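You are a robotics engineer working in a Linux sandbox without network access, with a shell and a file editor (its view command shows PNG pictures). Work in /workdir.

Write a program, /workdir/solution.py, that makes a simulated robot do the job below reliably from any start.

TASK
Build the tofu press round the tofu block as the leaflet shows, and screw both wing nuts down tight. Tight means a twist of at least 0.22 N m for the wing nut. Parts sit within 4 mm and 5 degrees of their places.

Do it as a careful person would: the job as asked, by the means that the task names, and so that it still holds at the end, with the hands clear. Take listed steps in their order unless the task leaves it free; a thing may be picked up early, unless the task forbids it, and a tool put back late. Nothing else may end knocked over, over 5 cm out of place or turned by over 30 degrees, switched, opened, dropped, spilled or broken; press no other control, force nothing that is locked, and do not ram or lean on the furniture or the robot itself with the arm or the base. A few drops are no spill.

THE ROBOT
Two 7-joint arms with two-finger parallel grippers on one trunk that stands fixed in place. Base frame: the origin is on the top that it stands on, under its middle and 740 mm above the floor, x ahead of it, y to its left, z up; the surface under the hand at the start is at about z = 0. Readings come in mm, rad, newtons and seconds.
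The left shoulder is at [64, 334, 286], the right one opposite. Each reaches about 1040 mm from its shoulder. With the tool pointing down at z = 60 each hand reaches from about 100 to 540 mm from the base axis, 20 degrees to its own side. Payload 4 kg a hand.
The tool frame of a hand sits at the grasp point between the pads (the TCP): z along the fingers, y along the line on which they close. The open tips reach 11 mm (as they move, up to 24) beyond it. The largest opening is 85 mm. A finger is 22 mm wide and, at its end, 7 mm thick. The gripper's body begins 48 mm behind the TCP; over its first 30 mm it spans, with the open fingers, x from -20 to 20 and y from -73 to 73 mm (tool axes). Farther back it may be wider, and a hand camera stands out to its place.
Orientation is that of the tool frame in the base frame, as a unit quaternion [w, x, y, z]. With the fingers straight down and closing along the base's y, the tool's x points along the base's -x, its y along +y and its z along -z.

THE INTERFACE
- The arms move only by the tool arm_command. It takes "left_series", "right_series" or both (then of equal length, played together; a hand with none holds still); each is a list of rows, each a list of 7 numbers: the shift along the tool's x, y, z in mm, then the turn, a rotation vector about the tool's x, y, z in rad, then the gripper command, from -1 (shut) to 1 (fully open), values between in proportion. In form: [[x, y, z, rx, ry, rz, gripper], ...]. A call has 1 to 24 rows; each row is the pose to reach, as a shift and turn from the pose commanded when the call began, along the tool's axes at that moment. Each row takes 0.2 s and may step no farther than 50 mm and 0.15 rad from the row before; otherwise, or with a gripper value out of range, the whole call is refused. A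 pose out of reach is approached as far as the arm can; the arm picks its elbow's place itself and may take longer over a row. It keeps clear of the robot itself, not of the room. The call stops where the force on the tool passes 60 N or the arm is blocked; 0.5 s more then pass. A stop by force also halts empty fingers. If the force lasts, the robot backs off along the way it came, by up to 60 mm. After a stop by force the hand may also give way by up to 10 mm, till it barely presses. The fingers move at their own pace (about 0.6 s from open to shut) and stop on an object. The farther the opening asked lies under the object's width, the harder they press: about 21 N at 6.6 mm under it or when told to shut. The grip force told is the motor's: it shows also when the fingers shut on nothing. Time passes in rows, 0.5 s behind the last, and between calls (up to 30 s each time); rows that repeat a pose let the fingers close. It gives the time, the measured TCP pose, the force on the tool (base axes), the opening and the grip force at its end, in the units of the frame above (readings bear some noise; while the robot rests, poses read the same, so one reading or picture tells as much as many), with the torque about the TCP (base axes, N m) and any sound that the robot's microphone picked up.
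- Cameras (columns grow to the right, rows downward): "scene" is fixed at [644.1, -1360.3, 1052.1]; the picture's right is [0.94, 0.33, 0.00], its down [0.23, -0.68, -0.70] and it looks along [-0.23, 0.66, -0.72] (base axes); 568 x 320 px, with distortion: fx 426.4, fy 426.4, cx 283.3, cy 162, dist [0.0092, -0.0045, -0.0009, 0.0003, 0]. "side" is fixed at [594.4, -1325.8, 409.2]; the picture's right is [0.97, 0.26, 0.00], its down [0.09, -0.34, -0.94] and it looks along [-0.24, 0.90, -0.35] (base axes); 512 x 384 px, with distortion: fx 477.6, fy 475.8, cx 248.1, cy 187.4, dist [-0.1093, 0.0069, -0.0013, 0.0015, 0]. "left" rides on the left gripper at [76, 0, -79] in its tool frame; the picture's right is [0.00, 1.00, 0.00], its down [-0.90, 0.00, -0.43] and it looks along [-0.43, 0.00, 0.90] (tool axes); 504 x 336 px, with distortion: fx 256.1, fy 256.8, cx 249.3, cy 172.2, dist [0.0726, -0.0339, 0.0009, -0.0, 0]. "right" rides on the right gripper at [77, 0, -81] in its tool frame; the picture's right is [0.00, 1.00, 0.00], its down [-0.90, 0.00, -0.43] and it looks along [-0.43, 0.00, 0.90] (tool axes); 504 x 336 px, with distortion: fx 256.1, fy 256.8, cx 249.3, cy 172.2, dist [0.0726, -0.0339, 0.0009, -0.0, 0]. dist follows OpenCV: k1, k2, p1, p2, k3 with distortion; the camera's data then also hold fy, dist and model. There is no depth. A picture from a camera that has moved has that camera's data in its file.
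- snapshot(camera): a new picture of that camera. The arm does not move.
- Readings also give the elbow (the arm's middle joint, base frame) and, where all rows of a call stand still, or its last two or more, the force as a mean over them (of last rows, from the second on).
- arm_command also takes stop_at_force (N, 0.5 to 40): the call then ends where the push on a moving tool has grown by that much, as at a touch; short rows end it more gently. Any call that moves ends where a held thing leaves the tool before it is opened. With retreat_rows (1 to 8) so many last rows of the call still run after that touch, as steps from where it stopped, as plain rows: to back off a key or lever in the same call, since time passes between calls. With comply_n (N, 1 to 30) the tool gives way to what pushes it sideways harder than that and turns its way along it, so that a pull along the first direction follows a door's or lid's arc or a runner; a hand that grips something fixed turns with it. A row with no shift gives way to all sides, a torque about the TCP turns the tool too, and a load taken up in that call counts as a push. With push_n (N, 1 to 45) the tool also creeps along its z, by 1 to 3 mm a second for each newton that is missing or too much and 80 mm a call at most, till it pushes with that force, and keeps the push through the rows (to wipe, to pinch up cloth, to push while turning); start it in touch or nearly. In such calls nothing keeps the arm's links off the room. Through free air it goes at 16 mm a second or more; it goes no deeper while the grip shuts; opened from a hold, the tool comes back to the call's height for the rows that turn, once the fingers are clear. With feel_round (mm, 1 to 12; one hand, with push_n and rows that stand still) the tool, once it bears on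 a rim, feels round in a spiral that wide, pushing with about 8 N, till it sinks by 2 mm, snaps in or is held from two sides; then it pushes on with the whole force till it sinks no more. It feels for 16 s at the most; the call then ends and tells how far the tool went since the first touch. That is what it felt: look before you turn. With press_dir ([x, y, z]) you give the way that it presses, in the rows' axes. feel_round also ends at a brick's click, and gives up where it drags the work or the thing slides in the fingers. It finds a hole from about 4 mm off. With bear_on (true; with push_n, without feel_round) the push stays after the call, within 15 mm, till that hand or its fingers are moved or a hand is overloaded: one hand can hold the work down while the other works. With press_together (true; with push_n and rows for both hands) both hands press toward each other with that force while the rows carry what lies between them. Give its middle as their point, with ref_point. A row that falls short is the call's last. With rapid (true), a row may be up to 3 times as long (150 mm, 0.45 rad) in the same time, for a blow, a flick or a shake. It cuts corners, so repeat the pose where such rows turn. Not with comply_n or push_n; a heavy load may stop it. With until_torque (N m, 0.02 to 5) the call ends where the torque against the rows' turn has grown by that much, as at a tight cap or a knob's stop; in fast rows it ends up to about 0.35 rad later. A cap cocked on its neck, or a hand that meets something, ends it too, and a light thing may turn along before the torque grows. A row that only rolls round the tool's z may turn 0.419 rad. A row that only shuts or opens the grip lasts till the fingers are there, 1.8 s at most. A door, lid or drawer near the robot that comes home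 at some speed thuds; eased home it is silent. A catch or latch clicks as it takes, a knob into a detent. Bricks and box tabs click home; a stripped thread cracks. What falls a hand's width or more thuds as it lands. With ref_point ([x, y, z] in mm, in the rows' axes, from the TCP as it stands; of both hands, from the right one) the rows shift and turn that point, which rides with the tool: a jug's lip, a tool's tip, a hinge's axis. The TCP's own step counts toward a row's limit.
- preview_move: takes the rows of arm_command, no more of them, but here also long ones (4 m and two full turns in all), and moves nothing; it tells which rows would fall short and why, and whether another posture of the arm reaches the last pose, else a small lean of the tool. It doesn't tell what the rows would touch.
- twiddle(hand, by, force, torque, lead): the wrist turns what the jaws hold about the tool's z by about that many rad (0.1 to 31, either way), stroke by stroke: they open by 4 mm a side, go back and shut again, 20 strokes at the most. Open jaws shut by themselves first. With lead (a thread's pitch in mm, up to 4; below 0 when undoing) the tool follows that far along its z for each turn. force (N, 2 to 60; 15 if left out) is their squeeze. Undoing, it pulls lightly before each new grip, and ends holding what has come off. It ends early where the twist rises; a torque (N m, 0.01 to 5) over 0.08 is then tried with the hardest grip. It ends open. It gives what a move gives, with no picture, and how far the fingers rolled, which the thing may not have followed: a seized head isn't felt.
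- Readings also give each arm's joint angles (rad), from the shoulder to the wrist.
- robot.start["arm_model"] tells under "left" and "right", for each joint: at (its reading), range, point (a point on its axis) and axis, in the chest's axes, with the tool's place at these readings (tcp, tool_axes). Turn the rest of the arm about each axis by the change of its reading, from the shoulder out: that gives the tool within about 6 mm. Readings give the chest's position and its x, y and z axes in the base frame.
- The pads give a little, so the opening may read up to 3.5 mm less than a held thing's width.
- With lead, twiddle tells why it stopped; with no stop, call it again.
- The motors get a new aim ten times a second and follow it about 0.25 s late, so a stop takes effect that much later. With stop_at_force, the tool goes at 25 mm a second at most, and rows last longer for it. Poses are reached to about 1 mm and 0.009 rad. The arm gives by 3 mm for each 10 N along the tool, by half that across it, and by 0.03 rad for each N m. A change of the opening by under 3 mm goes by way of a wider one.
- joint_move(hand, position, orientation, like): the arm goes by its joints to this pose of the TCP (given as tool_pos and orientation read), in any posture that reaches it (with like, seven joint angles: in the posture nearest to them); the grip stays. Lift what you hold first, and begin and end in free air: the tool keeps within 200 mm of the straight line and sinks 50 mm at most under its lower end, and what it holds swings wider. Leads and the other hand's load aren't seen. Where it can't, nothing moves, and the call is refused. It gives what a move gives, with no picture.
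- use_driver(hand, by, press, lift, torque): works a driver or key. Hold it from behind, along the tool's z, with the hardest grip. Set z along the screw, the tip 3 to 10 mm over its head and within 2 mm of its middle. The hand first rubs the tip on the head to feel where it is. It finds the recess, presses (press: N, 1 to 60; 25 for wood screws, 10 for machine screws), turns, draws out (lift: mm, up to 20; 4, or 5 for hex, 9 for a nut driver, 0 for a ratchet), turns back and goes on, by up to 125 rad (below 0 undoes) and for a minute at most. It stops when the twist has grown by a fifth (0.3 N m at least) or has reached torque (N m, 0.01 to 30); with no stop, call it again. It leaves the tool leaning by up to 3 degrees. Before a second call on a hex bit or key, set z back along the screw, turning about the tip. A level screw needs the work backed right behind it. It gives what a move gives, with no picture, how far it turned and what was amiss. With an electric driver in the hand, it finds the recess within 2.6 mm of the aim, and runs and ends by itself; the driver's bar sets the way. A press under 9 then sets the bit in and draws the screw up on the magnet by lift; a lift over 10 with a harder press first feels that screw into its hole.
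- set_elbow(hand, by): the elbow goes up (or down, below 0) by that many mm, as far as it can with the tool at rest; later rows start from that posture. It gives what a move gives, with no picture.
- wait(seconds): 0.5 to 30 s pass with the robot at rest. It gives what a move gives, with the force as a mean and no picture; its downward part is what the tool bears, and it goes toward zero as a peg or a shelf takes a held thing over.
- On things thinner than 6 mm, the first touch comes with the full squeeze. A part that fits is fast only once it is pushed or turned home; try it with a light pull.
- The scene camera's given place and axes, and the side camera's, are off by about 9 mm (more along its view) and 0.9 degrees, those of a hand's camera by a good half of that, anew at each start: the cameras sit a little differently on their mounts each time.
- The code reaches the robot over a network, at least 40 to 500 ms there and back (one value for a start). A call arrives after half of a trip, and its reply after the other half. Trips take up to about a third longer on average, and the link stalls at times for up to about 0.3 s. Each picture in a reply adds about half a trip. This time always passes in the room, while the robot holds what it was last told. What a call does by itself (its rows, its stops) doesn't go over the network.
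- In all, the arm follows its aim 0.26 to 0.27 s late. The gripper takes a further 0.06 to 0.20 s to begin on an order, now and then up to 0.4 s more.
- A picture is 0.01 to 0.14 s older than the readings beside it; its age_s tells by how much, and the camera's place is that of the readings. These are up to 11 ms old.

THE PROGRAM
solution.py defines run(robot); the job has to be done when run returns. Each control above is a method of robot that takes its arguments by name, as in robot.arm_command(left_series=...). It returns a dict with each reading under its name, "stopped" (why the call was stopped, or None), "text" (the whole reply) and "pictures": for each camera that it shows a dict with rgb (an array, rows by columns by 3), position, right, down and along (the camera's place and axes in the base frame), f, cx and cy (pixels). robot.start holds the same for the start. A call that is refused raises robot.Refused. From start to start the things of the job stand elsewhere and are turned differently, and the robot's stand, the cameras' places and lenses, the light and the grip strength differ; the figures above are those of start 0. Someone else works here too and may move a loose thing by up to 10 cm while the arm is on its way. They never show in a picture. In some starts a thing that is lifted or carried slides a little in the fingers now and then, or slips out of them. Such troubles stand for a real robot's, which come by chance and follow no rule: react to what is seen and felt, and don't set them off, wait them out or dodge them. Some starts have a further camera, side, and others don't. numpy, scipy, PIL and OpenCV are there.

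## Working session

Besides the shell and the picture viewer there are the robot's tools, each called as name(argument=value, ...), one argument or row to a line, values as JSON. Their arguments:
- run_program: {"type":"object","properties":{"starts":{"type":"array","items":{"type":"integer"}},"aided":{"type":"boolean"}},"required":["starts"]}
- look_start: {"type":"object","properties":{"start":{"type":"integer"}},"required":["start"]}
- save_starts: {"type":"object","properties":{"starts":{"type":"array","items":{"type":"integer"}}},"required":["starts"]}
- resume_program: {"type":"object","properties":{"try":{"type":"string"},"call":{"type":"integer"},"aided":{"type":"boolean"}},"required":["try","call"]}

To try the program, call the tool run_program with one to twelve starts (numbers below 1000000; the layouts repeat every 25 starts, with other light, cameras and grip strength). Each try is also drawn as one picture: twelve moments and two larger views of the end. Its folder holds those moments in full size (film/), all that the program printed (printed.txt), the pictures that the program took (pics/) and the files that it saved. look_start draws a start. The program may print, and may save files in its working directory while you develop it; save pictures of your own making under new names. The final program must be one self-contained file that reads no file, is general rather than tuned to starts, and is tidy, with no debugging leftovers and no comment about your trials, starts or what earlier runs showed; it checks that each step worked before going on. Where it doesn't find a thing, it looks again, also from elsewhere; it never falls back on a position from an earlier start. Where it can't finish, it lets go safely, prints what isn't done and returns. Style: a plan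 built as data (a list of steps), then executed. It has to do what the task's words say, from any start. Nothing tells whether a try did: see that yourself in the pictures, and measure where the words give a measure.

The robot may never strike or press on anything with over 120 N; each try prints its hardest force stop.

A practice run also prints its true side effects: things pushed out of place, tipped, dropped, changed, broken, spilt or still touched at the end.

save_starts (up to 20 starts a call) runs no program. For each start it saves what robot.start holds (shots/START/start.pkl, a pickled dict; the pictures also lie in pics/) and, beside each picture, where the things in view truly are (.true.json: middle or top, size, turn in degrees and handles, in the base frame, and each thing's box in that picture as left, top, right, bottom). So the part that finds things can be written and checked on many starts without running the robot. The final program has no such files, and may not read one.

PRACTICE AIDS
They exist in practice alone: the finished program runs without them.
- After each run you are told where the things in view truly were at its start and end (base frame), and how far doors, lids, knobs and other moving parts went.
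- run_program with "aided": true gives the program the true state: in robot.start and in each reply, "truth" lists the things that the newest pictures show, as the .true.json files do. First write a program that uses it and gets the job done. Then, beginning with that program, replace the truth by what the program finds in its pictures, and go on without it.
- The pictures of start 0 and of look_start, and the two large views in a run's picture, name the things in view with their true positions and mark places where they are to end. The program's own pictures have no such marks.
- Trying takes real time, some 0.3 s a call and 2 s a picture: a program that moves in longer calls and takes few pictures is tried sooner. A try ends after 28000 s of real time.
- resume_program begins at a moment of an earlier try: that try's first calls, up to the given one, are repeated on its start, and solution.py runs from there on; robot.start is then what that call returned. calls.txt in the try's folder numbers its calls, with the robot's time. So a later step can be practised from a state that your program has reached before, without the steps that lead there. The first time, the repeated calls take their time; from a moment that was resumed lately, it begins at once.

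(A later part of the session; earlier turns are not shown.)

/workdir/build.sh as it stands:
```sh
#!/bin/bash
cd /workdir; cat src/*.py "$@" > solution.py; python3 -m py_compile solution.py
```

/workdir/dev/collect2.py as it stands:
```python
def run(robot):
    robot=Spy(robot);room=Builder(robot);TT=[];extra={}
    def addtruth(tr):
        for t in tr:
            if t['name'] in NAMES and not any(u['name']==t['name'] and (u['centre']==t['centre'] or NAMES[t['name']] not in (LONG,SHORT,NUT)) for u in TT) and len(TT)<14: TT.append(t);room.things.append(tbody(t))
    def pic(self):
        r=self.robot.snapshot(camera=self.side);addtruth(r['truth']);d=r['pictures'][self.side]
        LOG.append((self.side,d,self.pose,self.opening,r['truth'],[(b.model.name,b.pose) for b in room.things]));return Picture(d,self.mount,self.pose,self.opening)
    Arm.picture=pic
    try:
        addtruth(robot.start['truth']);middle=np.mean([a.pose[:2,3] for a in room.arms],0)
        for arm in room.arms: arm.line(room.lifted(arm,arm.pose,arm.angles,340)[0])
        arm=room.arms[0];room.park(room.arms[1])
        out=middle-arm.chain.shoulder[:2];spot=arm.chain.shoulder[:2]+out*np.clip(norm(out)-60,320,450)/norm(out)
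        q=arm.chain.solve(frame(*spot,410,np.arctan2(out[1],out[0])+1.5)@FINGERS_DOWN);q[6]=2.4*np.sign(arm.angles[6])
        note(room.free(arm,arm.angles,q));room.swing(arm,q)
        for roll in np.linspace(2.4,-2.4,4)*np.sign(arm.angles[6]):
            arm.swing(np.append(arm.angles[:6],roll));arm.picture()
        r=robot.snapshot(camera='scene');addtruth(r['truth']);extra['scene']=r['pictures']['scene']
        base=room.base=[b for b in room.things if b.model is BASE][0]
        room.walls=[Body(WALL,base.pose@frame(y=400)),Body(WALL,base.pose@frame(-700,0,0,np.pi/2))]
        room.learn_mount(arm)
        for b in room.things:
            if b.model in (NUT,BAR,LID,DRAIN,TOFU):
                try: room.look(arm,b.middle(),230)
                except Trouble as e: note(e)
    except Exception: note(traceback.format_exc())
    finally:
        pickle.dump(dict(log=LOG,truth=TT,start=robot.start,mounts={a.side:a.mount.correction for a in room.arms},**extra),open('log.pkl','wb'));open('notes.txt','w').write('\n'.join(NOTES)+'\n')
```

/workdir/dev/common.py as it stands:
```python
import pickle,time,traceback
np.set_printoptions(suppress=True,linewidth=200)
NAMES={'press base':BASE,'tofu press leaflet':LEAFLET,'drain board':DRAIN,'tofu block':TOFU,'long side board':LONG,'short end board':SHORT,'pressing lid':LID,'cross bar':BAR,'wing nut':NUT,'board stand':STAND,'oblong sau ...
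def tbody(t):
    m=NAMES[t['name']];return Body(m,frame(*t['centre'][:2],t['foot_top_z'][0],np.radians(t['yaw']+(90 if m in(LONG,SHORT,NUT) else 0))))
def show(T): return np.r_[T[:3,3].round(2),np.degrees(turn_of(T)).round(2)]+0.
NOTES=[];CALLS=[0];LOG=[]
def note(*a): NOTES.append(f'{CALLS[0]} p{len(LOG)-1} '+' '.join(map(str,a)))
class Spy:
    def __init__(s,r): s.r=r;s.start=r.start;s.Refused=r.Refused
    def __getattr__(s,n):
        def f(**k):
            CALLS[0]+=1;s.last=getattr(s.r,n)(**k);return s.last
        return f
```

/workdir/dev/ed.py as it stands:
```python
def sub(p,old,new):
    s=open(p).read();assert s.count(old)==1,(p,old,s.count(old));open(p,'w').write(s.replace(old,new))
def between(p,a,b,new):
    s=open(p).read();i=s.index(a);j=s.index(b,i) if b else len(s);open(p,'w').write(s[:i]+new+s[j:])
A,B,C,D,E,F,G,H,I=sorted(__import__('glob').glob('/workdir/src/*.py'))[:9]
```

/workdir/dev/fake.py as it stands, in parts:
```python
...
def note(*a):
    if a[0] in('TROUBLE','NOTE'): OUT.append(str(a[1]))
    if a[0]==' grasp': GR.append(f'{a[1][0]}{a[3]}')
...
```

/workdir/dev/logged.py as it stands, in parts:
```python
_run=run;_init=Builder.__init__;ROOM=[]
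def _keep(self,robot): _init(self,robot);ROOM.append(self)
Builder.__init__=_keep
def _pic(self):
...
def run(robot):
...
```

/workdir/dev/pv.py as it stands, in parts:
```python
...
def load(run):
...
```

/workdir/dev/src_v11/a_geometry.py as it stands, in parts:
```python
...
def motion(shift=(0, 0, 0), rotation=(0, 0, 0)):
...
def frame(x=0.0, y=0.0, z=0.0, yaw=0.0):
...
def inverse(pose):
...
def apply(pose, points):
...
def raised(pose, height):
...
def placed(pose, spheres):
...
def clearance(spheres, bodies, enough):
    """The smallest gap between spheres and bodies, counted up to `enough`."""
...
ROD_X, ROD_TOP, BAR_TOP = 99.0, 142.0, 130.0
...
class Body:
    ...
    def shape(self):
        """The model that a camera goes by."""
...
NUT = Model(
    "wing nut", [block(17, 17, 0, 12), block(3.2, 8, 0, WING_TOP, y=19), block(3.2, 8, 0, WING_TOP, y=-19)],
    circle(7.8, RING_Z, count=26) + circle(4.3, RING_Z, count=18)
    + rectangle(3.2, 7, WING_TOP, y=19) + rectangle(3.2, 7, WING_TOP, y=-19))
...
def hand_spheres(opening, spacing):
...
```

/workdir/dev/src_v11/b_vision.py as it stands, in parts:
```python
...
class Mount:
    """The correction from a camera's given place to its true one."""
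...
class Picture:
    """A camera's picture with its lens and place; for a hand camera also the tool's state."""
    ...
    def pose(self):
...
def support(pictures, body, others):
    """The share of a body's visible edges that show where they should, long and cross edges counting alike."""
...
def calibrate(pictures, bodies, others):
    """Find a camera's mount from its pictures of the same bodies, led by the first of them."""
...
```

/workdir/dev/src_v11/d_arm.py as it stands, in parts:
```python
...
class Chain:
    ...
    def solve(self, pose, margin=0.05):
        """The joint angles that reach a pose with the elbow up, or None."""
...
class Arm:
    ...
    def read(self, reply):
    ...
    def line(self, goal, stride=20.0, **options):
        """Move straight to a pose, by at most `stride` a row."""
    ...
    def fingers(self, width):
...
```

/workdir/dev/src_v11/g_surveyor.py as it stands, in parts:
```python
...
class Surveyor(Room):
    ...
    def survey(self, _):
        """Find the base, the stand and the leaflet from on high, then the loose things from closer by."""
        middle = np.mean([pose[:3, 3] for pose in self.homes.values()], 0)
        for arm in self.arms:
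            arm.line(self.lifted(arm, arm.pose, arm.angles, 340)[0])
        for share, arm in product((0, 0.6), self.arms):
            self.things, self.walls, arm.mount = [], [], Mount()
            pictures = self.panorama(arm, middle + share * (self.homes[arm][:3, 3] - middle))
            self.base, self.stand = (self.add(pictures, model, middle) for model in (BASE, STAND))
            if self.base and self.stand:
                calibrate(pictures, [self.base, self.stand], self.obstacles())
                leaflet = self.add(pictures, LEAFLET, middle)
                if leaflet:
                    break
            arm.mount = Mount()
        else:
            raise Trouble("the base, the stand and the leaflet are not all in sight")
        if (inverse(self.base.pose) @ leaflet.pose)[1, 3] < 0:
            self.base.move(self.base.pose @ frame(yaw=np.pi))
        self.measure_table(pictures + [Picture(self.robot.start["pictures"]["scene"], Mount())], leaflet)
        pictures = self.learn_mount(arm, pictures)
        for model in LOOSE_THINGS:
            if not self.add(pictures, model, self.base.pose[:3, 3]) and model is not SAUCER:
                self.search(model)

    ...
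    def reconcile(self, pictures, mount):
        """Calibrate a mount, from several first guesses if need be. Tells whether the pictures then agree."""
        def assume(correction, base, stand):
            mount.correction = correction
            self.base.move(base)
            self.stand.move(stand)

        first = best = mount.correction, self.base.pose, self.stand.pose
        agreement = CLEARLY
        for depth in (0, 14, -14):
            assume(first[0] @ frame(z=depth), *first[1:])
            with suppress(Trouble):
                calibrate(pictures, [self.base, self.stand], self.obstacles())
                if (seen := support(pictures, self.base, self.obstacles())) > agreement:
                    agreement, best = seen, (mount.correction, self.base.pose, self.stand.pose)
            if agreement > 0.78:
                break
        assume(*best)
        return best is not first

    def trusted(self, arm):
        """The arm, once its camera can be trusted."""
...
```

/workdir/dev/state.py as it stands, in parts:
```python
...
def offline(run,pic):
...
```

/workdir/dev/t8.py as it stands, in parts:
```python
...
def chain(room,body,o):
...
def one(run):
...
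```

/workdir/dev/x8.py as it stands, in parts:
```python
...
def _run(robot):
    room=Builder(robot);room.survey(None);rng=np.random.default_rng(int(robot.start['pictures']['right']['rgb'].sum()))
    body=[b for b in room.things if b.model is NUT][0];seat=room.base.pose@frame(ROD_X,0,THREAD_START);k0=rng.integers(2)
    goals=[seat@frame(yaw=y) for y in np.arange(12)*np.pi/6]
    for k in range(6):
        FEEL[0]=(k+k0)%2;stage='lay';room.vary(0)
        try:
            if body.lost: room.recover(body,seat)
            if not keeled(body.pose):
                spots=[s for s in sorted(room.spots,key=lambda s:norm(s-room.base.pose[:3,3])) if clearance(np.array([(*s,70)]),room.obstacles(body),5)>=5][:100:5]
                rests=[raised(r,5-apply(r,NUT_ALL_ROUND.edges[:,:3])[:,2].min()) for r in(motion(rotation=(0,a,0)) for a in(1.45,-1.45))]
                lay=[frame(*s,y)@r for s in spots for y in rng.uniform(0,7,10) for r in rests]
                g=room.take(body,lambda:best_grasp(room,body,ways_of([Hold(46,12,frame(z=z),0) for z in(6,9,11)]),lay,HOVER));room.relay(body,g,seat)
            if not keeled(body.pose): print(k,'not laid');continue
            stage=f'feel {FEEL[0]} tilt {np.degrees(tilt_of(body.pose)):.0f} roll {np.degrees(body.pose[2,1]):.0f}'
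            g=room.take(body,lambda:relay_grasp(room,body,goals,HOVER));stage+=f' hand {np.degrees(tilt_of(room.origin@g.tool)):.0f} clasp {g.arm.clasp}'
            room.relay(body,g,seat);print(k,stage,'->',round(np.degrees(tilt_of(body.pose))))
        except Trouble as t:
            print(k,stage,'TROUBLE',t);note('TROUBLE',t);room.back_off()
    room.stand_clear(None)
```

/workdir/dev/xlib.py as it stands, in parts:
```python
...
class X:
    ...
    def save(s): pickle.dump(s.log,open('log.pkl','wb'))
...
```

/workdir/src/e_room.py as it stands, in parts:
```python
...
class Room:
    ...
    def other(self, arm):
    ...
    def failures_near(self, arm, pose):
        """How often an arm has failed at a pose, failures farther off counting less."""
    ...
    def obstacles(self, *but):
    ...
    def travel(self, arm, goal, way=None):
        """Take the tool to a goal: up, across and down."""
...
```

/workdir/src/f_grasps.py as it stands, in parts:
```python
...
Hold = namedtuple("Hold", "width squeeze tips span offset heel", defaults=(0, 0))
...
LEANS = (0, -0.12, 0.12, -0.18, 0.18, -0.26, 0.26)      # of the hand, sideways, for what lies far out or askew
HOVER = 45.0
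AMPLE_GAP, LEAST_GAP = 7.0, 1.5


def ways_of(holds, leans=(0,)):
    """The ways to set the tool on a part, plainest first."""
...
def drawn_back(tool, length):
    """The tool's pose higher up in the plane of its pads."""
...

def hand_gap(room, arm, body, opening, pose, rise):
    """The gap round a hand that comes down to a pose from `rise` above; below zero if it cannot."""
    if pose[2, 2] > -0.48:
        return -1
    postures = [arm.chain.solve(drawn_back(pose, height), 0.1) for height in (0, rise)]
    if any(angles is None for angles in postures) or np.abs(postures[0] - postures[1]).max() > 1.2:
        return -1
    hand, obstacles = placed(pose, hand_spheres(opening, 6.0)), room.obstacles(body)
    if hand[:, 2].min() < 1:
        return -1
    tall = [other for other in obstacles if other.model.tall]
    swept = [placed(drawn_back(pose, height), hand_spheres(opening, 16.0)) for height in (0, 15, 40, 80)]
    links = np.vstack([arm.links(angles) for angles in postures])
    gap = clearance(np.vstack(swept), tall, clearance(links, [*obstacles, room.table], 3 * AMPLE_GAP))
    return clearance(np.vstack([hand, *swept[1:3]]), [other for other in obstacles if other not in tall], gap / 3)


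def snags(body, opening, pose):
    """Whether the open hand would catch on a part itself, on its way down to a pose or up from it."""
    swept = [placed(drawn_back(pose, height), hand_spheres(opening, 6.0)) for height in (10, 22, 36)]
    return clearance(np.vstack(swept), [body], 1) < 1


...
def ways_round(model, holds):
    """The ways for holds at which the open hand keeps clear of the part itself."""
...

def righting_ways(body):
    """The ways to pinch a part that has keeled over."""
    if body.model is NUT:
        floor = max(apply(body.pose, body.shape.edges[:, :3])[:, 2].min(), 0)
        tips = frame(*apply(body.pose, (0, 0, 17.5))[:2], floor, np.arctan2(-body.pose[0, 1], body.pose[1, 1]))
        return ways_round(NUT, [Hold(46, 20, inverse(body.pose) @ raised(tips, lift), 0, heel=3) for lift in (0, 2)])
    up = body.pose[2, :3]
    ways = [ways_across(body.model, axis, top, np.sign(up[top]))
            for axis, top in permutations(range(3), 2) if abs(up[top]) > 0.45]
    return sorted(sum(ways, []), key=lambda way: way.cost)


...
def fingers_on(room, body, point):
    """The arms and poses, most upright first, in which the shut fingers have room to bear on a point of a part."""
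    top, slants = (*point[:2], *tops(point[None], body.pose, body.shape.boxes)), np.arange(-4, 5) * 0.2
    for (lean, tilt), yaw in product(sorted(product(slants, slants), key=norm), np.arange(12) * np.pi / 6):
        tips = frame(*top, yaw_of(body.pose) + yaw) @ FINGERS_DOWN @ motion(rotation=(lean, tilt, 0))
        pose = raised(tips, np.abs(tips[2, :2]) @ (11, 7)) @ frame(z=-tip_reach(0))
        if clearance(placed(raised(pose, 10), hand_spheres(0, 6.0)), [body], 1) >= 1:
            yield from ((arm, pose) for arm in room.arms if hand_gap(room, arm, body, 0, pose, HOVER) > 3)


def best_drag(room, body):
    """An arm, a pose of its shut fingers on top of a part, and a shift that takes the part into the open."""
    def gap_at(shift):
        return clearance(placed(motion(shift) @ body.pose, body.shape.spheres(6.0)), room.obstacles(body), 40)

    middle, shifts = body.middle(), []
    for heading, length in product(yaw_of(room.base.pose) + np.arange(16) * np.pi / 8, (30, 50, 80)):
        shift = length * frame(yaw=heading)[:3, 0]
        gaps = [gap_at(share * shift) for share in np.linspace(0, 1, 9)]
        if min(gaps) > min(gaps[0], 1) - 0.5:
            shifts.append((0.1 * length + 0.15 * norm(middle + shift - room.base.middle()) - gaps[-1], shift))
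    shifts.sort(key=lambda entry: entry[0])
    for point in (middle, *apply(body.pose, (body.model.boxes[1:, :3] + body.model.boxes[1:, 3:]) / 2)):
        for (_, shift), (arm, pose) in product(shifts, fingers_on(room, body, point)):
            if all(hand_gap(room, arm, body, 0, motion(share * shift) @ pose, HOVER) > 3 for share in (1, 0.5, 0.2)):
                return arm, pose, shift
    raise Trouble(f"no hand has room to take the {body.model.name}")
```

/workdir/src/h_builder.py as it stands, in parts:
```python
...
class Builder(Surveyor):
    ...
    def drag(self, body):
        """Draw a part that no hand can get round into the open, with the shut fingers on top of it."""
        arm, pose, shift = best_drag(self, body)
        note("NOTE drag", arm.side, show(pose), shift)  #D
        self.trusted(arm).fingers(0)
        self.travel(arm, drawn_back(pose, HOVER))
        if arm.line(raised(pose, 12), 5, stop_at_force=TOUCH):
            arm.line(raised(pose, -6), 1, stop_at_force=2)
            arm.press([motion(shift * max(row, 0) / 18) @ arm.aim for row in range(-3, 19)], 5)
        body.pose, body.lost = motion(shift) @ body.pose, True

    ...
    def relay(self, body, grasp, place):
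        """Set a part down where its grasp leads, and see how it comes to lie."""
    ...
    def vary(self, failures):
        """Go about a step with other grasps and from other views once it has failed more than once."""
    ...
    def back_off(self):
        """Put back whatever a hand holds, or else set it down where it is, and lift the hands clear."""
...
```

resume_program(
  try="044_start947",
  call=637,
)

```text
start 947: the program ran to its end; ended at 2386 s after 87 calls; force stops 0; side effects: none; picture: runs/049_start947/film.png
truly, at the start (base frame, mm): drain board middle [248.0, 68.0, 8.0], turned 31.0 degrees; tofu block middle [709.0, -486.0, 22.0], turned 70.0 degrees; long side board middle [545.0, -359.0, 43.0], turned 42.0 degrees; long side board middle [581.0, -327.0, 43.0], turned 42.0 degrees; short end board middle [474.0, -424.0, 40.0], turned 42.0 degrees; short end board middle [510.0, -391.0, 40.0], turned 42.0 degrees; pressing lid middle [168.0, -194.0, 20.0], turned 154.0 degrees; cross bar middle [210.0, -116.0, 8.0], turned -47.0 degrees; wing nut middle [377.0, -301.0, 11.0], turned 92.0 degrees; wing nut middle [346.0, -410.0, 11.0], turned -153.0 degrees; board stand middle [528.0, -375.0, 8.0], turned -48.0 degrees; press base middle [403.0, -163.0, 71.0], turned -45.0 degrees; tofu press leaflet middle [621.0, 22.0, 133.0], turned -45.0 degrees; oblong saucer middle [709.0, -486.0, 5.0], turned 73.0 degrees
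truly, at the end (base frame, mm): long side board middle [377.0, -188.0, 53.0], turned 45.0 degrees; long side board middle [428.0, -137.0, 53.0], turned 45.0 degrees; short end board middle [360.0, -119.0, 56.0], turned -45.0 degrees; short end board middle [445.0, -206.0, 56.0], turned 135.0 degrees; pressing lid middle [402.0, -162.0, 94.0], turned 135.0 degrees; cross bar middle [402.0, -162.0, 122.0], turned -45.0 degrees; wing nut middle [472.0, -233.0, 140.0], turned 17.0 degrees; wing nut middle [312.0, -123.0, 33.0], turned -96.0 degrees; press base middle [403.0, -163.0, 71.0], turned -45.0 degrees; tofu press leaflet middle [621.0, 22.0, 133.0], turned -45.0 degrees; board stand middle [528.0, -375.0, 8.0], turned -48.0 degrees
the right hand met something on its way down: stopped in row 4 (right hand): the force on the tool changed by as much as was asked; the commanded pose now lies on the row's line, as far along as the tool got
the right hand met something on its way down: stopped in row 4 (right hand): the force on the tool changed by as much as was asked; the commanded pose now lies on the row's line, as far along as the tool got
the right hand met something on its way down: stopped in row 4 (right hand): the force on the tool changed by as much as was asked; the commanded pose now lies on the row's line, as far along as the tool got
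the right hand met something on its way down: stopped in row 4 (right hand): the force on the tool changed by as much as was asked; the commanded pose now lies on the row's line, as far along as the tool got
the right hand met something on its way down: stopped in row 4 (right hand): the force on the tool changed by as much as was asked; the commanded pose now lies on the row's line, as far along as the tool got
the right hand met something on its way down: stopped in row 4 (right hand): the force on the tool changed by as much as was asked; the commanded pose now lies on the row's line, as far along as the tool got
```

```bash
cd /workdir && grep "NOTE drag" runs/049_start947/notes.txt | head -2; grep ' wall ' runs/034_start622/notes.txt >> runs/049_start947/notes.txt; cat > /tmp/c.py <<'E'
exec(open('/workdir/dev/data.py').read())
room,arm=offline('049_start947',10);body=min((b for b in room.things if b.model is NUT),key=lambda b:b.pose[2,3])
t0=time.time();a,p,s=best_drag(room,body);print(a.side,show(p),s,time.time()-t0)
for h in range(0,120,15): print(h,{b.model.name:round(c) for b in room.obstacles(body) if (c:=clearance(placed(raised(drawn_back(p,45),h),hand_spheres(0,6.)),[b],9))<9})
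E
OMP_NUM_THREADS=1 python /tmp/c.py
python - <<'E'
exec(open('dev/ed.py').read())
sub(F,'''    return clearance(np.vstack([hand, *swept[1:3]]), [other for other in obstacles if other not in tall], gap / 3)
''','''    above = [swept[2] + (0, 0, height, 0) for height in (15, 30, 45, 60, 75)]
    low = [other for other in obstacles if other not in tall]
    return clearance(np.vstack([hand, *swept[1:3], *above]), low, gap / 3)
''')
sub(F,'''            yield from ((arm, pose) for arm in room.arms if hand_gap(room, arm, body, 0, pose, HOVER) > 3)
''','''            for arm in room.arms:
                if room.failures_near(arm, pose) < 1 and hand_gap(room, arm, body, 0, pose, HOVER) > 3:
                    yield arm, pose
''')
sub(H,'''        self.trusted(arm).fingers(0)
''','''        self.trusted(arm).fingers(0)
        self.thwarted.append((arm, pose))
''')
E
./build.sh dev/common.py dev/logged.py dev/state.py dev/x9.py; OMP_NUM_THREADS=1 python /tmp/c.py; grep -n -A4 "^def distance" src/a_geometry.py
```

```text
25 p10 NOTE drag right [ 298.61 -111.     57.54  131.72   26.99   39.83] [-11.22395148  27.82126728   0.        ]
37 p11 NOTE drag right [ 298.34 -111.25   57.54  131.75   26.54   39.65] [-11.22395148  27.82126728   0.        ]
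right [ 298.62 -110.92   57.54  131.74   26.77   39.74] [-11.22395148  27.82126728   0.        ] 6.301258087158203
0 {'press base': 5}
15 {'press base': 5, 'cross bar': 4}
30 {'press base': 5, 'cross bar': -1}
45 {'cross bar': -2}
60 {'cross bar': 5}
75 {}
90 {}
105 {}
83:def distance(pose, other):
84-    """How far two poses are apart, a turn counted as at the end of a 60 mm lever."""
85-    step = inverse(pose) @ other
86-    return np.hypot(norm(step[:3, 3]), 60 * norm(cv2.Rodrigues(step[:3, :3])[0].ravel()))
87-Traceback (most recent call last):
  File "/tmp/c.py", line 3, in <module>
    t0=time.time();a,p,s=best_drag(room,body);print(a.side,show(p),s,time.time()-t0)
                         ~~~~~~~~~^^^^^^^^^^^
  File "/workdir/src/f_grasps.py", line 206, in best_drag
    raise Trouble(f"no hand has room to take the {body.model.name}")
Trouble: no hand has room to take the wing nut
```

```bash
cd /workdir && python - <<'E'
exec(open('dev/ed.py').read())
between(F,'def hand_gap(','def snags(','''def hand_gap(room, arm, body, opening, pose, rise, exits=(0, HOVER)):
    """The gap round a hand at a pose, drawn back by `rise`, and going straight up from each of the `exits` back."""
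    def outline_at(length):
        return placed(drawn_back(pose, length), hand_spheres(opening, 16.0))

    if pose[2, 2] > -0.48:
        return -1
    postures = [arm.chain.solve(drawn_back(pose, length), 0.1) for length in (0, rise)]
    if any(angles is None for angles in postures) or np.abs(postures[0] - postures[1]).max() > 1.2:
        return -1
    hand, obstacles = placed(pose, hand_spheres(opening, 6.0)), room.obstacles(body)
    if hand[:, 2].min() < 1:
        return -1
    tall, low = ([other for other in obstacles if other.model.tall == kind] for kind in (True, False))
    swept, links = [outline_at(length) for length in (0, 15, 40, 80)], [arm.links(angles) for angles in postures]
    gap = clearance(np.vstack(swept), tall, clearance(np.vstack(links), [*obstacles, room.table], 3 * AMPLE_GAP))
    above = np.vstack([spheres + (0, 0, z, 0) for spheres in map(outline_at, exits) for z in range(16, 120, 16)])
    return clearance(np.vstack([hand, *swept[1:3], above[above[:, 2] < ROD_TOP]]), low, gap / 3)


''')
sub(F,'''HOVER = 45.0
''','''HOVER = 45.0
REACH_IN = 80.0         # fingers that drag a part come in aslant from this far back
''')
sub(F,'''                if room.failures_near(arm, pose) < 1 and hand_gap(room, arm, body, 0, pose, HOVER) > 3:''','''                if room.failures_near(arm, pose) < 1 and hand_gap(room, arm, body, 0, pose, REACH_IN, [REACH_IN]) > 3:''')
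sub(F,'''            if all(hand_gap(room, arm, body, 0, motion(share * shift) @ pose, HOVER) > 3 for share in (1, 0.5, 0.2)):
''','''            if all(hand_gap(room, arm, body, 0, motion(share * shift) @ pose, HOVER, [length]) > 3
                   for share, length in ((1, HOVER), (0.5, REACH_IN), (0.2, REACH_IN))):
''')
sub(H,'''        self.travel(arm, drawn_back(pose, HOVER))
        if arm.line(raised(pose, 12), 5''','''        self.travel(arm, drawn_back(pose, REACH_IN))
        if arm.line(raised(pose, 12), 5''')
E
./build.sh dev/common.py dev/logged.py dev/state.py dev/x9.py; export OMP_NUM_THREADS=1; python /tmp/c.py; time timeout 500 python dev/t11.py 4 12 | grep -c NODRAG
```

```text
right [ 298.62 -110.92   57.54  131.74   26.77   39.74] [-11.22395148  27.82126728   0.        ] 5.784612655639648
0 {'press base': 5}
15 {'press base': 5, 'cross bar': 4}
30 {'press base': 5, 'cross bar': -1}
45 {'cross bar': -2}
60 {'cross bar': 5}
75 {}
90 {}
105 {}
2
real	2m9.633s
user	3m59.314s
sys	0m0.595s
```

resume_program(
  try="044_start947",
  call=637,
)

```text
start 947: the program ran to its end; ended at 2845 s after 172 calls; force stops 0; side effects: none; picture: runs/050_start947/film.png
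truly, at the start (base frame, mm): drain board middle [248.0, 68.0, 8.0], turned 31.0 degrees; tofu block middle [709.0, -486.0, 22.0], turned 70.0 degrees; long side board middle [545.0, -359.0, 43.0], turned 42.0 degrees; long side board middle [581.0, -327.0, 43.0], turned 42.0 degrees; short end board middle [474.0, -424.0, 40.0], turned 42.0 degrees; short end board middle [510.0, -391.0, 40.0], turned 42.0 degrees; pressing lid middle [168.0, -194.0, 20.0], turned 154.0 degrees; cross bar middle [210.0, -116.0, 8.0], turned -47.0 degrees; wing nut middle [377.0, -301.0, 11.0], turned 92.0 degrees; wing nut middle [346.0, -410.0, 11.0], turned -153.0 degrees; board stand middle [528.0, -375.0, 8.0], turned -48.0 degrees; press base middle [403.0, -163.0, 71.0], turned -45.0 degrees; tofu press leaflet middle [621.0, 22.0, 133.0], turned -45.0 degrees; oblong saucer middle [709.0, -486.0, 5.0], turned 73.0 degrees
truly, at the end (base frame, mm): long side board middle [377.0, -188.0, 53.0], turned 45.0 degrees; long side board middle [428.0, -137.0, 53.0], turned 45.0 degrees; short end board middle [360.0, -119.0, 56.0], turned -45.0 degrees; short end board middle [445.0, -206.0, 56.0], turned 135.0 degrees; pressing lid middle [402.0, -162.0, 94.0], turned 135.0 degrees; cross bar middle [402.0, -162.0, 122.0], turned -45.0 degrees; wing nut middle [472.0, -233.0, 140.0], turned 17.0 degrees; wing nut middle [310.0, -106.0, 30.0], turned -142.0 degrees; press base middle [403.0, -163.0, 71.0], turned -45.0 degrees; tofu press leaflet middle [621.0, 22.0, 133.0], turned -45.0 degrees; board stand middle [528.0, -375.0, 8.0], turned -48.0 degrees
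the wing nut had to be drawn into the open first
the pictures of the left camera do not agree
the pictures of the left camera do not agree
the pictures of the left camera do not agree
the wing nut had to be drawn into the open first
the wing nut had to be drawn into the open first
```

```bash
cd /workdir && grep -v "follow\|recognise\|put the second" runs/050_start947/notes.txt | cut -c1-170; grep -h " mount " runs/0{27,28,34,36,38}_*/notes.txt | awk '{print $1, $3, $NF}' | awk '$1>40{printf "%s:%s:%.2f ", $1,substr($2,1,1),$3}'; ls runs/050_start947/pics | grep png | tr '\n' ' '
```

```text
10 p3  mount right [ 0.48  0.7   6.9  -0.09  0.46  0.27] [ 402.92 -162.25    0.      0.      0.    -45.46] 0.7746566717292703
16 p6 NOTE fallen wing nut [ 313.18 -123.11   21.44] 1 1.53 0.92
22 p9 NOTE fallen wing nut [ 313.14 -122.92   21.51] 2 1.45 0.86
25 p10 NOTE drag right [ 298.5  -111.19   57.64  131.74   26.71   39.72] [-11.21021465  27.8268052    0.        ]
33 p10 TROUBLE the wing nut had to be drawn into the open first
42 p13 NOTE fallen wing nut [ 312.16 -114.62   34.08] 105 1.96 0.98
48 p16 NOTE fallen wing nut [ 312.47 -114.28   31.78] 100 2.12 0.96
51 p17 NOTE drag left [ 297.19 -110.68   63.68  -33.36  153.89    6.76] [-29.95797584  74.17897063   0.        ]
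64 p21  mount left [0. 0. 0. 0. 0. 0.] [ 403.04 -162.32    0.      0.      0.    -45.51] 0.27651832628152695
64 p21 TROUBLE the pictures of the left camera do not agree
72 p22 NOTE drag left [ 296.83 -110.67   63.68  -33.28  153.9     6.75] [-29.95797584  74.17897063   0.        ]
86 p26  mount left [0. 0. 0. 0. 0. 0.] [ 403.04 -162.32    0.      0.      0.    -45.51] 0.2872859059506826
86 p26 TROUBLE the pictures of the left camera do not agree
94 p27 NOTE drag left [ 296.52 -110.71   63.68  -33.3   153.9     6.75] [-29.95797584  74.17897063   0.        ]
108 p31  mount left [0. 0. 0. 0. 0. 0.] [ 403.04 -162.32    0.      0.      0.    -45.51] 0.297219712558358
108 p31 TROUBLE the pictures of the left camera do not agree
116 p32 NOTE drag left [ 296.45 -110.98   63.68  -33.03  153.95    6.7 ] [-29.95797584  74.17897063   0.        ]
130 p36  mount left [ -1.31   2.06 -10.44   0.66  -0.09   0.28] [ 402.12 -161.42    0.      0.      0.    -45.18] 0.6598301797020825
137 p36 TROUBLE the wing nut had to be drawn into the open first
146 p39 NOTE fallen wing nut [ 312.91 -112.05   33.51] 100 2.11 0.9
157 p42 NOTE fallen wing nut [ 312.66 -113.93   31.35] 98 1.8 0.88
160 p43 NOTE drag left [ 297.75 -108.09   63.52 -171.61  -24.41  -34.79] [-30.38406195  74.00546452   0.        ]
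171 p43 TROUBLE the wing nut had to be drawn into the open first
172 p43 cpu 215
280:m:0.82 333:m:0.85 55:m:0.99 406:m:0.86 45:m:0.98 402:m:0.79 418:m:0.89 45:m:0.97 240:m:0.79 225:m:0.85 215:m:0.83 227:m:0.83 252:m:0.88 281:m:0.78 232:m:0.81 253:m:0.89 49:m:0.99 386:m:0.86 377:m:0.83 265:m:0.52 295:m:0.87 443:m:0.87 216:m:0.82 283:m:0.83 270:m:0.88 288:m:0.83 244:m:0.85 314:m:0.80 310:m:0.72 281:m:0.85 394:m:0.79 383:m:0.85 44:m:1.00 306:m:0.83 702_right.png 706_right.png 708_right.png 710_right.png 712_right.png 714_right.png 716_right.png 718_right.png 720_right.png 722_right.png 724_right.png 728_right.png 741_right.png 743_right.png 745_right.png 747_right.png 749_right.png 751_right.png 755_right.png 762_left.png 764_left.png 766_left.png 768_left.png 776_right.png 785_left.png 787_left.png 789_left.png 791_left.png 799_right.png 807_left.png 809_left.png 811_left.png 814_left.png 822_right.png 830_left.png 832_left.png 834_left.png 836_left.png 849_left.png 851_left.png 853_left.png 860_right.png 862_right.png 864_right.png 867_right.png 
```

```bash
cd /workdir && python - <<'E'
from PIL import Image, ImageDraw
names="755_right 762_left 764_left 766_left 768_left 867_right".split()
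W,H=504,336
im=Image.new("RGB",(W*3,H*2))
for i,n in enumerate(names):
    p=Image.open(f"runs/050_start947/pics/{n}.png").convert("RGB"); ImageDraw.Draw(p).text((4,4),n,fill=(255,255,0))
    im.paste(p,((i%3)*W,(i//3)*H))
im.save("pics/s50.png")
E
grep -n -A32 "^def calibrate" src/*.py | cut -d- -f3- | cut -c1-130; sed -n '765,775p' runs/050_start947/calls.txt
```

```text
src/b_vision.py:226:def calibrate(pictures, bodies, others):
    """Find a camera's mount from its pictures of the same bodies, led by the first of them."""
    mount, lead, start = pictures[0].mount, bodies[0], bodies[0].pose
    seen = []
    for picture in pictures:
        snap([picture], lead, others, 30, 0.08)
        fit([picture], [lead], others, UNSURE_VIEW, reaches=(5, 4, 3, 2))
        marks, pixels, *_ = picture.edges_of(lead, others)
        if len(marks) > 150 and support([picture], lead, others) > 0.5:
            seen.append((picture, marks[::8], pixels[::8]))
        lead.move(start)
    if not seen:
        raise Trouble(f"no picture shows the {lead.model.name} clearly")

    def misses(values):
        mount.correction = motion(values[:3], values[3:6])
        lead.move(start @ frame(*values[6:8], 0, values[8]))
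        offsets = np.vstack([picture.project(apply(lead.pose, marks)) - pixels for picture, marks, pixels in seen])
        return np.append(0.3 * offsets, values[:6] / MOUNT_PLAY)

    misses(least_squares(misses, np.zeros(9), x_scale=(*MOUNT_PLAY, 8, 8, 0.02), loss="soft_l1").x)
    mount.known = True
    for body in bodies[1:]:
        snap(pictures, body, others, 20, 0.1)
    fit(pictures, bodies, others, mount=mount, reaches=(3, 2, 1.5, 1.5))


765 2636.1 s snapshot
766 2639.9 s joint_move
767 2640.0 s snapshot
768 2653.2 s arm_command
769 2656.8 s joint_move
770 2658.8 s joint_move
771 2661.3 s arm_command
772 2664.7 s arm_command
773 2668.8 s arm_command
774 2673.9 s arm_command
775 2675.7 s arm_command
```

View /workdir/pics/s50.png

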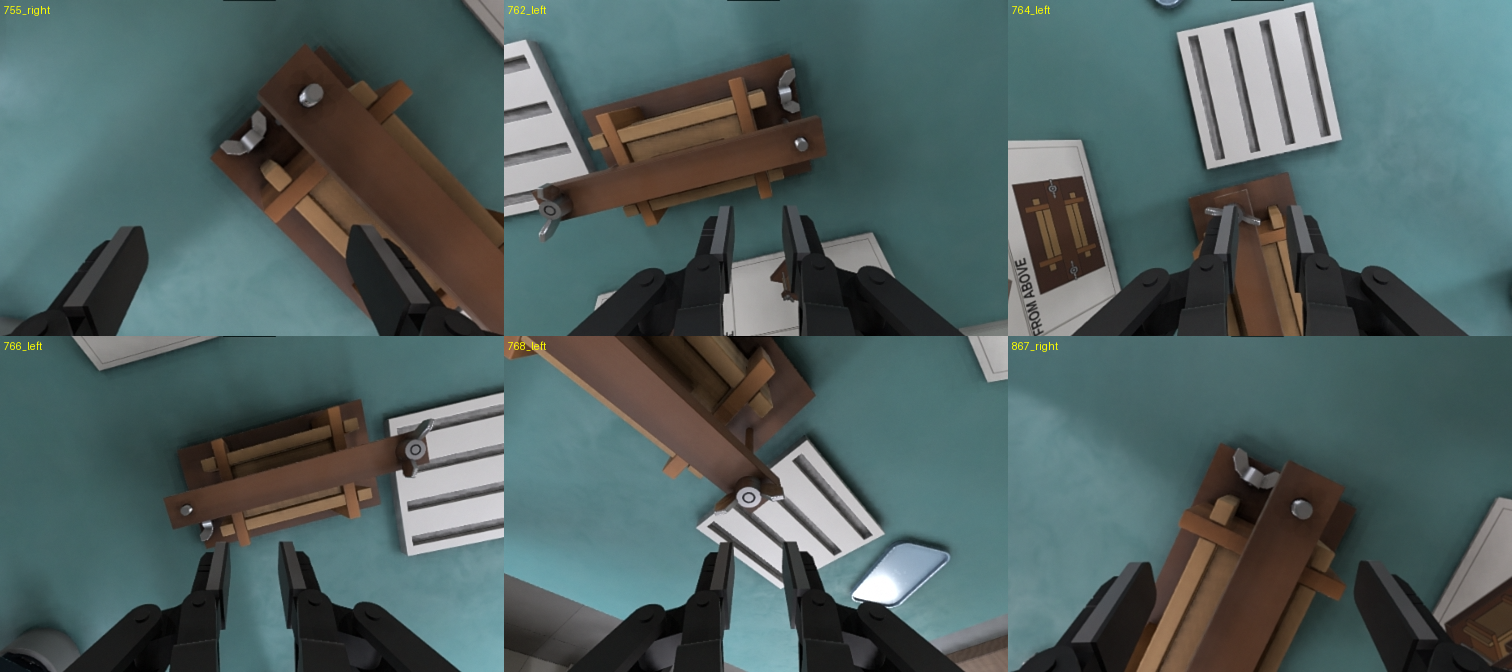

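```bash
cd /workdir && python - <<'E'
exec(open('dev/ed.py').read())
between(F,'def righting_ways(','    up = body.pose[2, :3]','''def ways_on_wings(nut):
    """The ways to pinch a nut that has keeled over: by both wing tips, or across the breadth of one wing."""
    def tips_at(point, across, lift):
        heading = nut.pose[:3, :3] @ across
        return inverse(nut.pose) @ frame(*apply(nut.pose, point)[:2], floor + lift, np.arctan2(-heading[0], heading[1]))

    floor = max(apply(nut.pose, nut.shape.edges[:, :3])[:, 2].min(), 0)
    ways = ways_round(NUT, [Hold(46, 20, tips_at((0, 0, 17.5), (0, 1, 0), lift), 0, heel=3) for lift in (0, 2)])
    if abs(nut.pose[2, 0]) > 0.75:
        sides = np.copysign(1, nut.pose[2, 1]) * np.array((1, -1))
        ways += ways_of([Hold(10, 10, tips_at((0, 20 * side, 18.4), (0, -0.75 * side, 0.66), 2), 0) for side in sides])
    return ways


def righting_ways(body):
    """The ways to pinch a part that has keeled over."""
    if body.model is NUT:
        return ways_on_wings(body)
''')
sub(G,'''        for depth in (0, 14, -14):
''','''        for bodies, depth in product(permutations((self.base, self.stand)), (0, 14, -14)):
''')
sub(G,'''                calibrate(pictures, [self.base, self.stand], self.obstacles())
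                if (seen :=''','''                calibrate(pictures, list(bodies), self.obstacles())
                if (seen :=''')
E
./build.sh dev/common.py dev/logged.py dev/state.py dev/x9.py; grep ' wall ' runs/034_start622/notes.txt >> runs/050_start947/notes.txt
cat > /tmp/c.py <<'E'
exec(open('/workdir/dev/t8.py').read().split('def one(')[0])
run='050_start947';L,P=load(run)
for p in (21,26,31,36):
    room,arm=offline(run,p);m=Mount();pics=[Picture(l[1],m,l[2],l[3]) for l in L['log'][p-3:p+1]];t0=time.time()
    print(p,room.reconcile(pics,m),show(m.correction),show(room.base.pose),round(support(pics,room.base,room.obstacles()),2),round(support(pics,room.stand,room.obstacles()),2),round(time.time()-t0))
for p in (17,43):
    room,arm=offline(run,p);body=min((b for b in room.things if b.model is NUT),key=lambda b:b.pose[2,3]);print(chain(room,body,str(p)))
E
OMP_NUM_THREADS=1 python /tmp/c.py
```

```text
21 True [ -1.82   0.07 -11.74   0.32  -0.03   0.7 ] [ 402.73 -161.99    0.     -0.     -0.    -45.67] 0.73 0.96 25
26 True [ -1.96  -1.56 -11.54   0.06   0.     0.54] [ 402.59 -161.62    0.     -0.     -0.    -45.48] 0.73 0.99 20
31 True [ -2.63  -1.91 -11.43   0.02   0.1    0.6 ] [ 402.82 -161.73    0.     -0.     -0.    -45.43] 0.77 0.99 13
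36 True [ -1.85  -0.85 -11.48   0.15  -0.05   0.66] [ 402.53 -161.7     0.     -0.     -0.    -45.55] 0.81 0.99 14
17 wing  tilt 100 z 30: l w10 37>47 rest32 c8.4; l w46 0>0 rest0 c0.1; 4s
43 wing  tilt 98 z 30: l w10 37>46 rest32 c8.5; l w46 0>0 rest0 c0.1; 5s
```

resume_program(
  try="044_start947",
  call=637,
)

```text
start 947: the program ran to its end; ended at 2848 s after 265 calls; force stops 0; side effects: none; picture: runs/051_start947/film.png
truly, at the start (base frame, mm): drain board middle [248.0, 68.0, 8.0], turned 31.0 degrees; tofu block middle [709.0, -486.0, 22.0], turned 70.0 degrees; long side board middle [545.0, -359.0, 43.0], turned 42.0 degrees; long side board middle [581.0, -327.0, 43.0], turned 42.0 degrees; short end board middle [474.0, -424.0, 40.0], turned 42.0 degrees; short end board middle [510.0, -391.0, 40.0], turned 42.0 degrees; pressing lid middle [168.0, -194.0, 20.0], turned 154.0 degrees; cross bar middle [210.0, -116.0, 8.0], turned -47.0 degrees; wing nut middle [377.0, -301.0, 11.0], turned 92.0 degrees; wing nut middle [346.0, -410.0, 11.0], turned -153.0 degrees; board stand middle [528.0, -375.0, 8.0], turned -48.0 degrees; press base middle [403.0, -163.0, 71.0], turned -45.0 degrees; tofu press leaflet middle [621.0, 22.0, 133.0], turned -45.0 degrees; oblong saucer middle [709.0, -486.0, 5.0], turned 73.0 degrees
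truly, at the end (base frame, mm): long side board middle [377.0, -187.0, 53.0], turned 45.0 degrees; long side board middle [428.0, -136.0, 53.0], turned 45.0 degrees; short end board middle [360.0, -119.0, 56.0], turned -45.0 degrees; short end board middle [445.0, -205.0, 56.0], turned 135.0 degrees; pressing lid middle [402.0, -162.0, 94.0], turned 135.0 degrees; cross bar middle [403.0, -162.0, 122.0], turned -45.0 degrees; wing nut middle [472.0, -233.0, 140.0], turned 17.0 degrees; wing nut middle [333.0, -92.0, 140.0], turned -10.0 degrees
the wing nut had to be drawn into the open first
```

```bash
cd /workdir && grep -v "follow\|recognise\|put the second\|stroke" runs/051_start947/notes.txt | cut -c1-140 | tail -24
python - <<'E'
exec(open('dev/ed.py').read())
X='dev/x8.py'
sub(X,"FEEL[0]=(k+k0)%2;stage='lay';room.vary(0)","stage='lay';room.vary(fails)")
sub(X,"    for k in range(6):","    fails=0\n    for k in range(6):")
sub(X,"room.relay(body,g,seat);print(k,","room.relay(body,g,seat);fails=0;print(k,")
sub(X,"note('TROUBLE',t);room.back_off()","note('TROUBLE',t);fails+=1;room.back_off()")
sub(X,"f'feel {FEEL[0]} tilt","f'tilt")
E
./build.sh dev/common.py dev/logged.py dev/x8.py
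```

```text
122 p33  near 0.95
124 p33  shut 45.9 [0.9 0.8 0.2]
125 p34  near 0.86
132 p36  slip [-0.52  0.08  0.49  0.    0.04  0.  ] 0.92 0.92 45.9
136 p36   peck [ 0.   -0.03  4.58 -0.07 -0.08 -0.17] [-0.5 -0.4  1.3] the force 
139 p36   peck [ 1.22 -0.54  4.88 -0.23 -0.06 -0.16] [-0.7  0.   0.7] the force 
142 p36   peck [-0.62 -1.63  4.98 -0.07 -0.08 -0.17] [-0.2  0.1  0.9] the force 
145 p36   peck [-0.1   1.15  2.78 -0.23 -0.06 -0.16] [ 0.4 -1.3 -1.1] the force 
148 p36   peck [ 0.51 -1.7   4.98 -0.23 -0.06 -0.16] [-0.6  1.3 -0.3] the force 
151 p36   peck [-1.1   0.48  3.48 -0.23 -0.06 -0.16] [-0.8 -0.4 -0.2] the force 
154 p36   peck [ 0.79 -2.18  4.78 -0.23 -0.06 -0.16] [-0.5  0.3  0.8] the force 
160 p38  slip [-0.5   0.17  0.48  0.    0.04 -0.01] 0.92 0.92 45.9
164 p38   peck [-0.03 -1.04  4.97 -0.23 -0.06 -0.15] [ 0.5  0.3 -0.3] the force 
167 p38   peck [ 0.18  0.52  4.07 -0.05  0.08 -0.16] [-0.5 -2.4  0.5] the force 
170 p38   peck [-0.3  -1.28  4.97 -0.23 -0.06 -0.15] [ 0.6 -0.3  0.8] the force 
173 p38   peck [-0.36  0.71  0.47  0.02 -0.01 -0.08] [ 1.1 -0.8 -1.8]  the force
177 p39  set [-0.86  0.46  0.32] 0.98
177 p39 screw the second wing nut down tight
184 p40  fork right 0.0 2.8514321517471366
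257 p40   twists [np.float64(0.03), np.float64(0.14), np.float64(0.2), np.float64(0.19), np.float64(0.26), np.float64(0.31), np.float64(0.33
257 p40  tight after 12 [0.02 0.06 0.44]
261 p41  set [-0.41  0.16  1.87] 1.0
261 p41 take the hands away
265 p41 cpu 124
```

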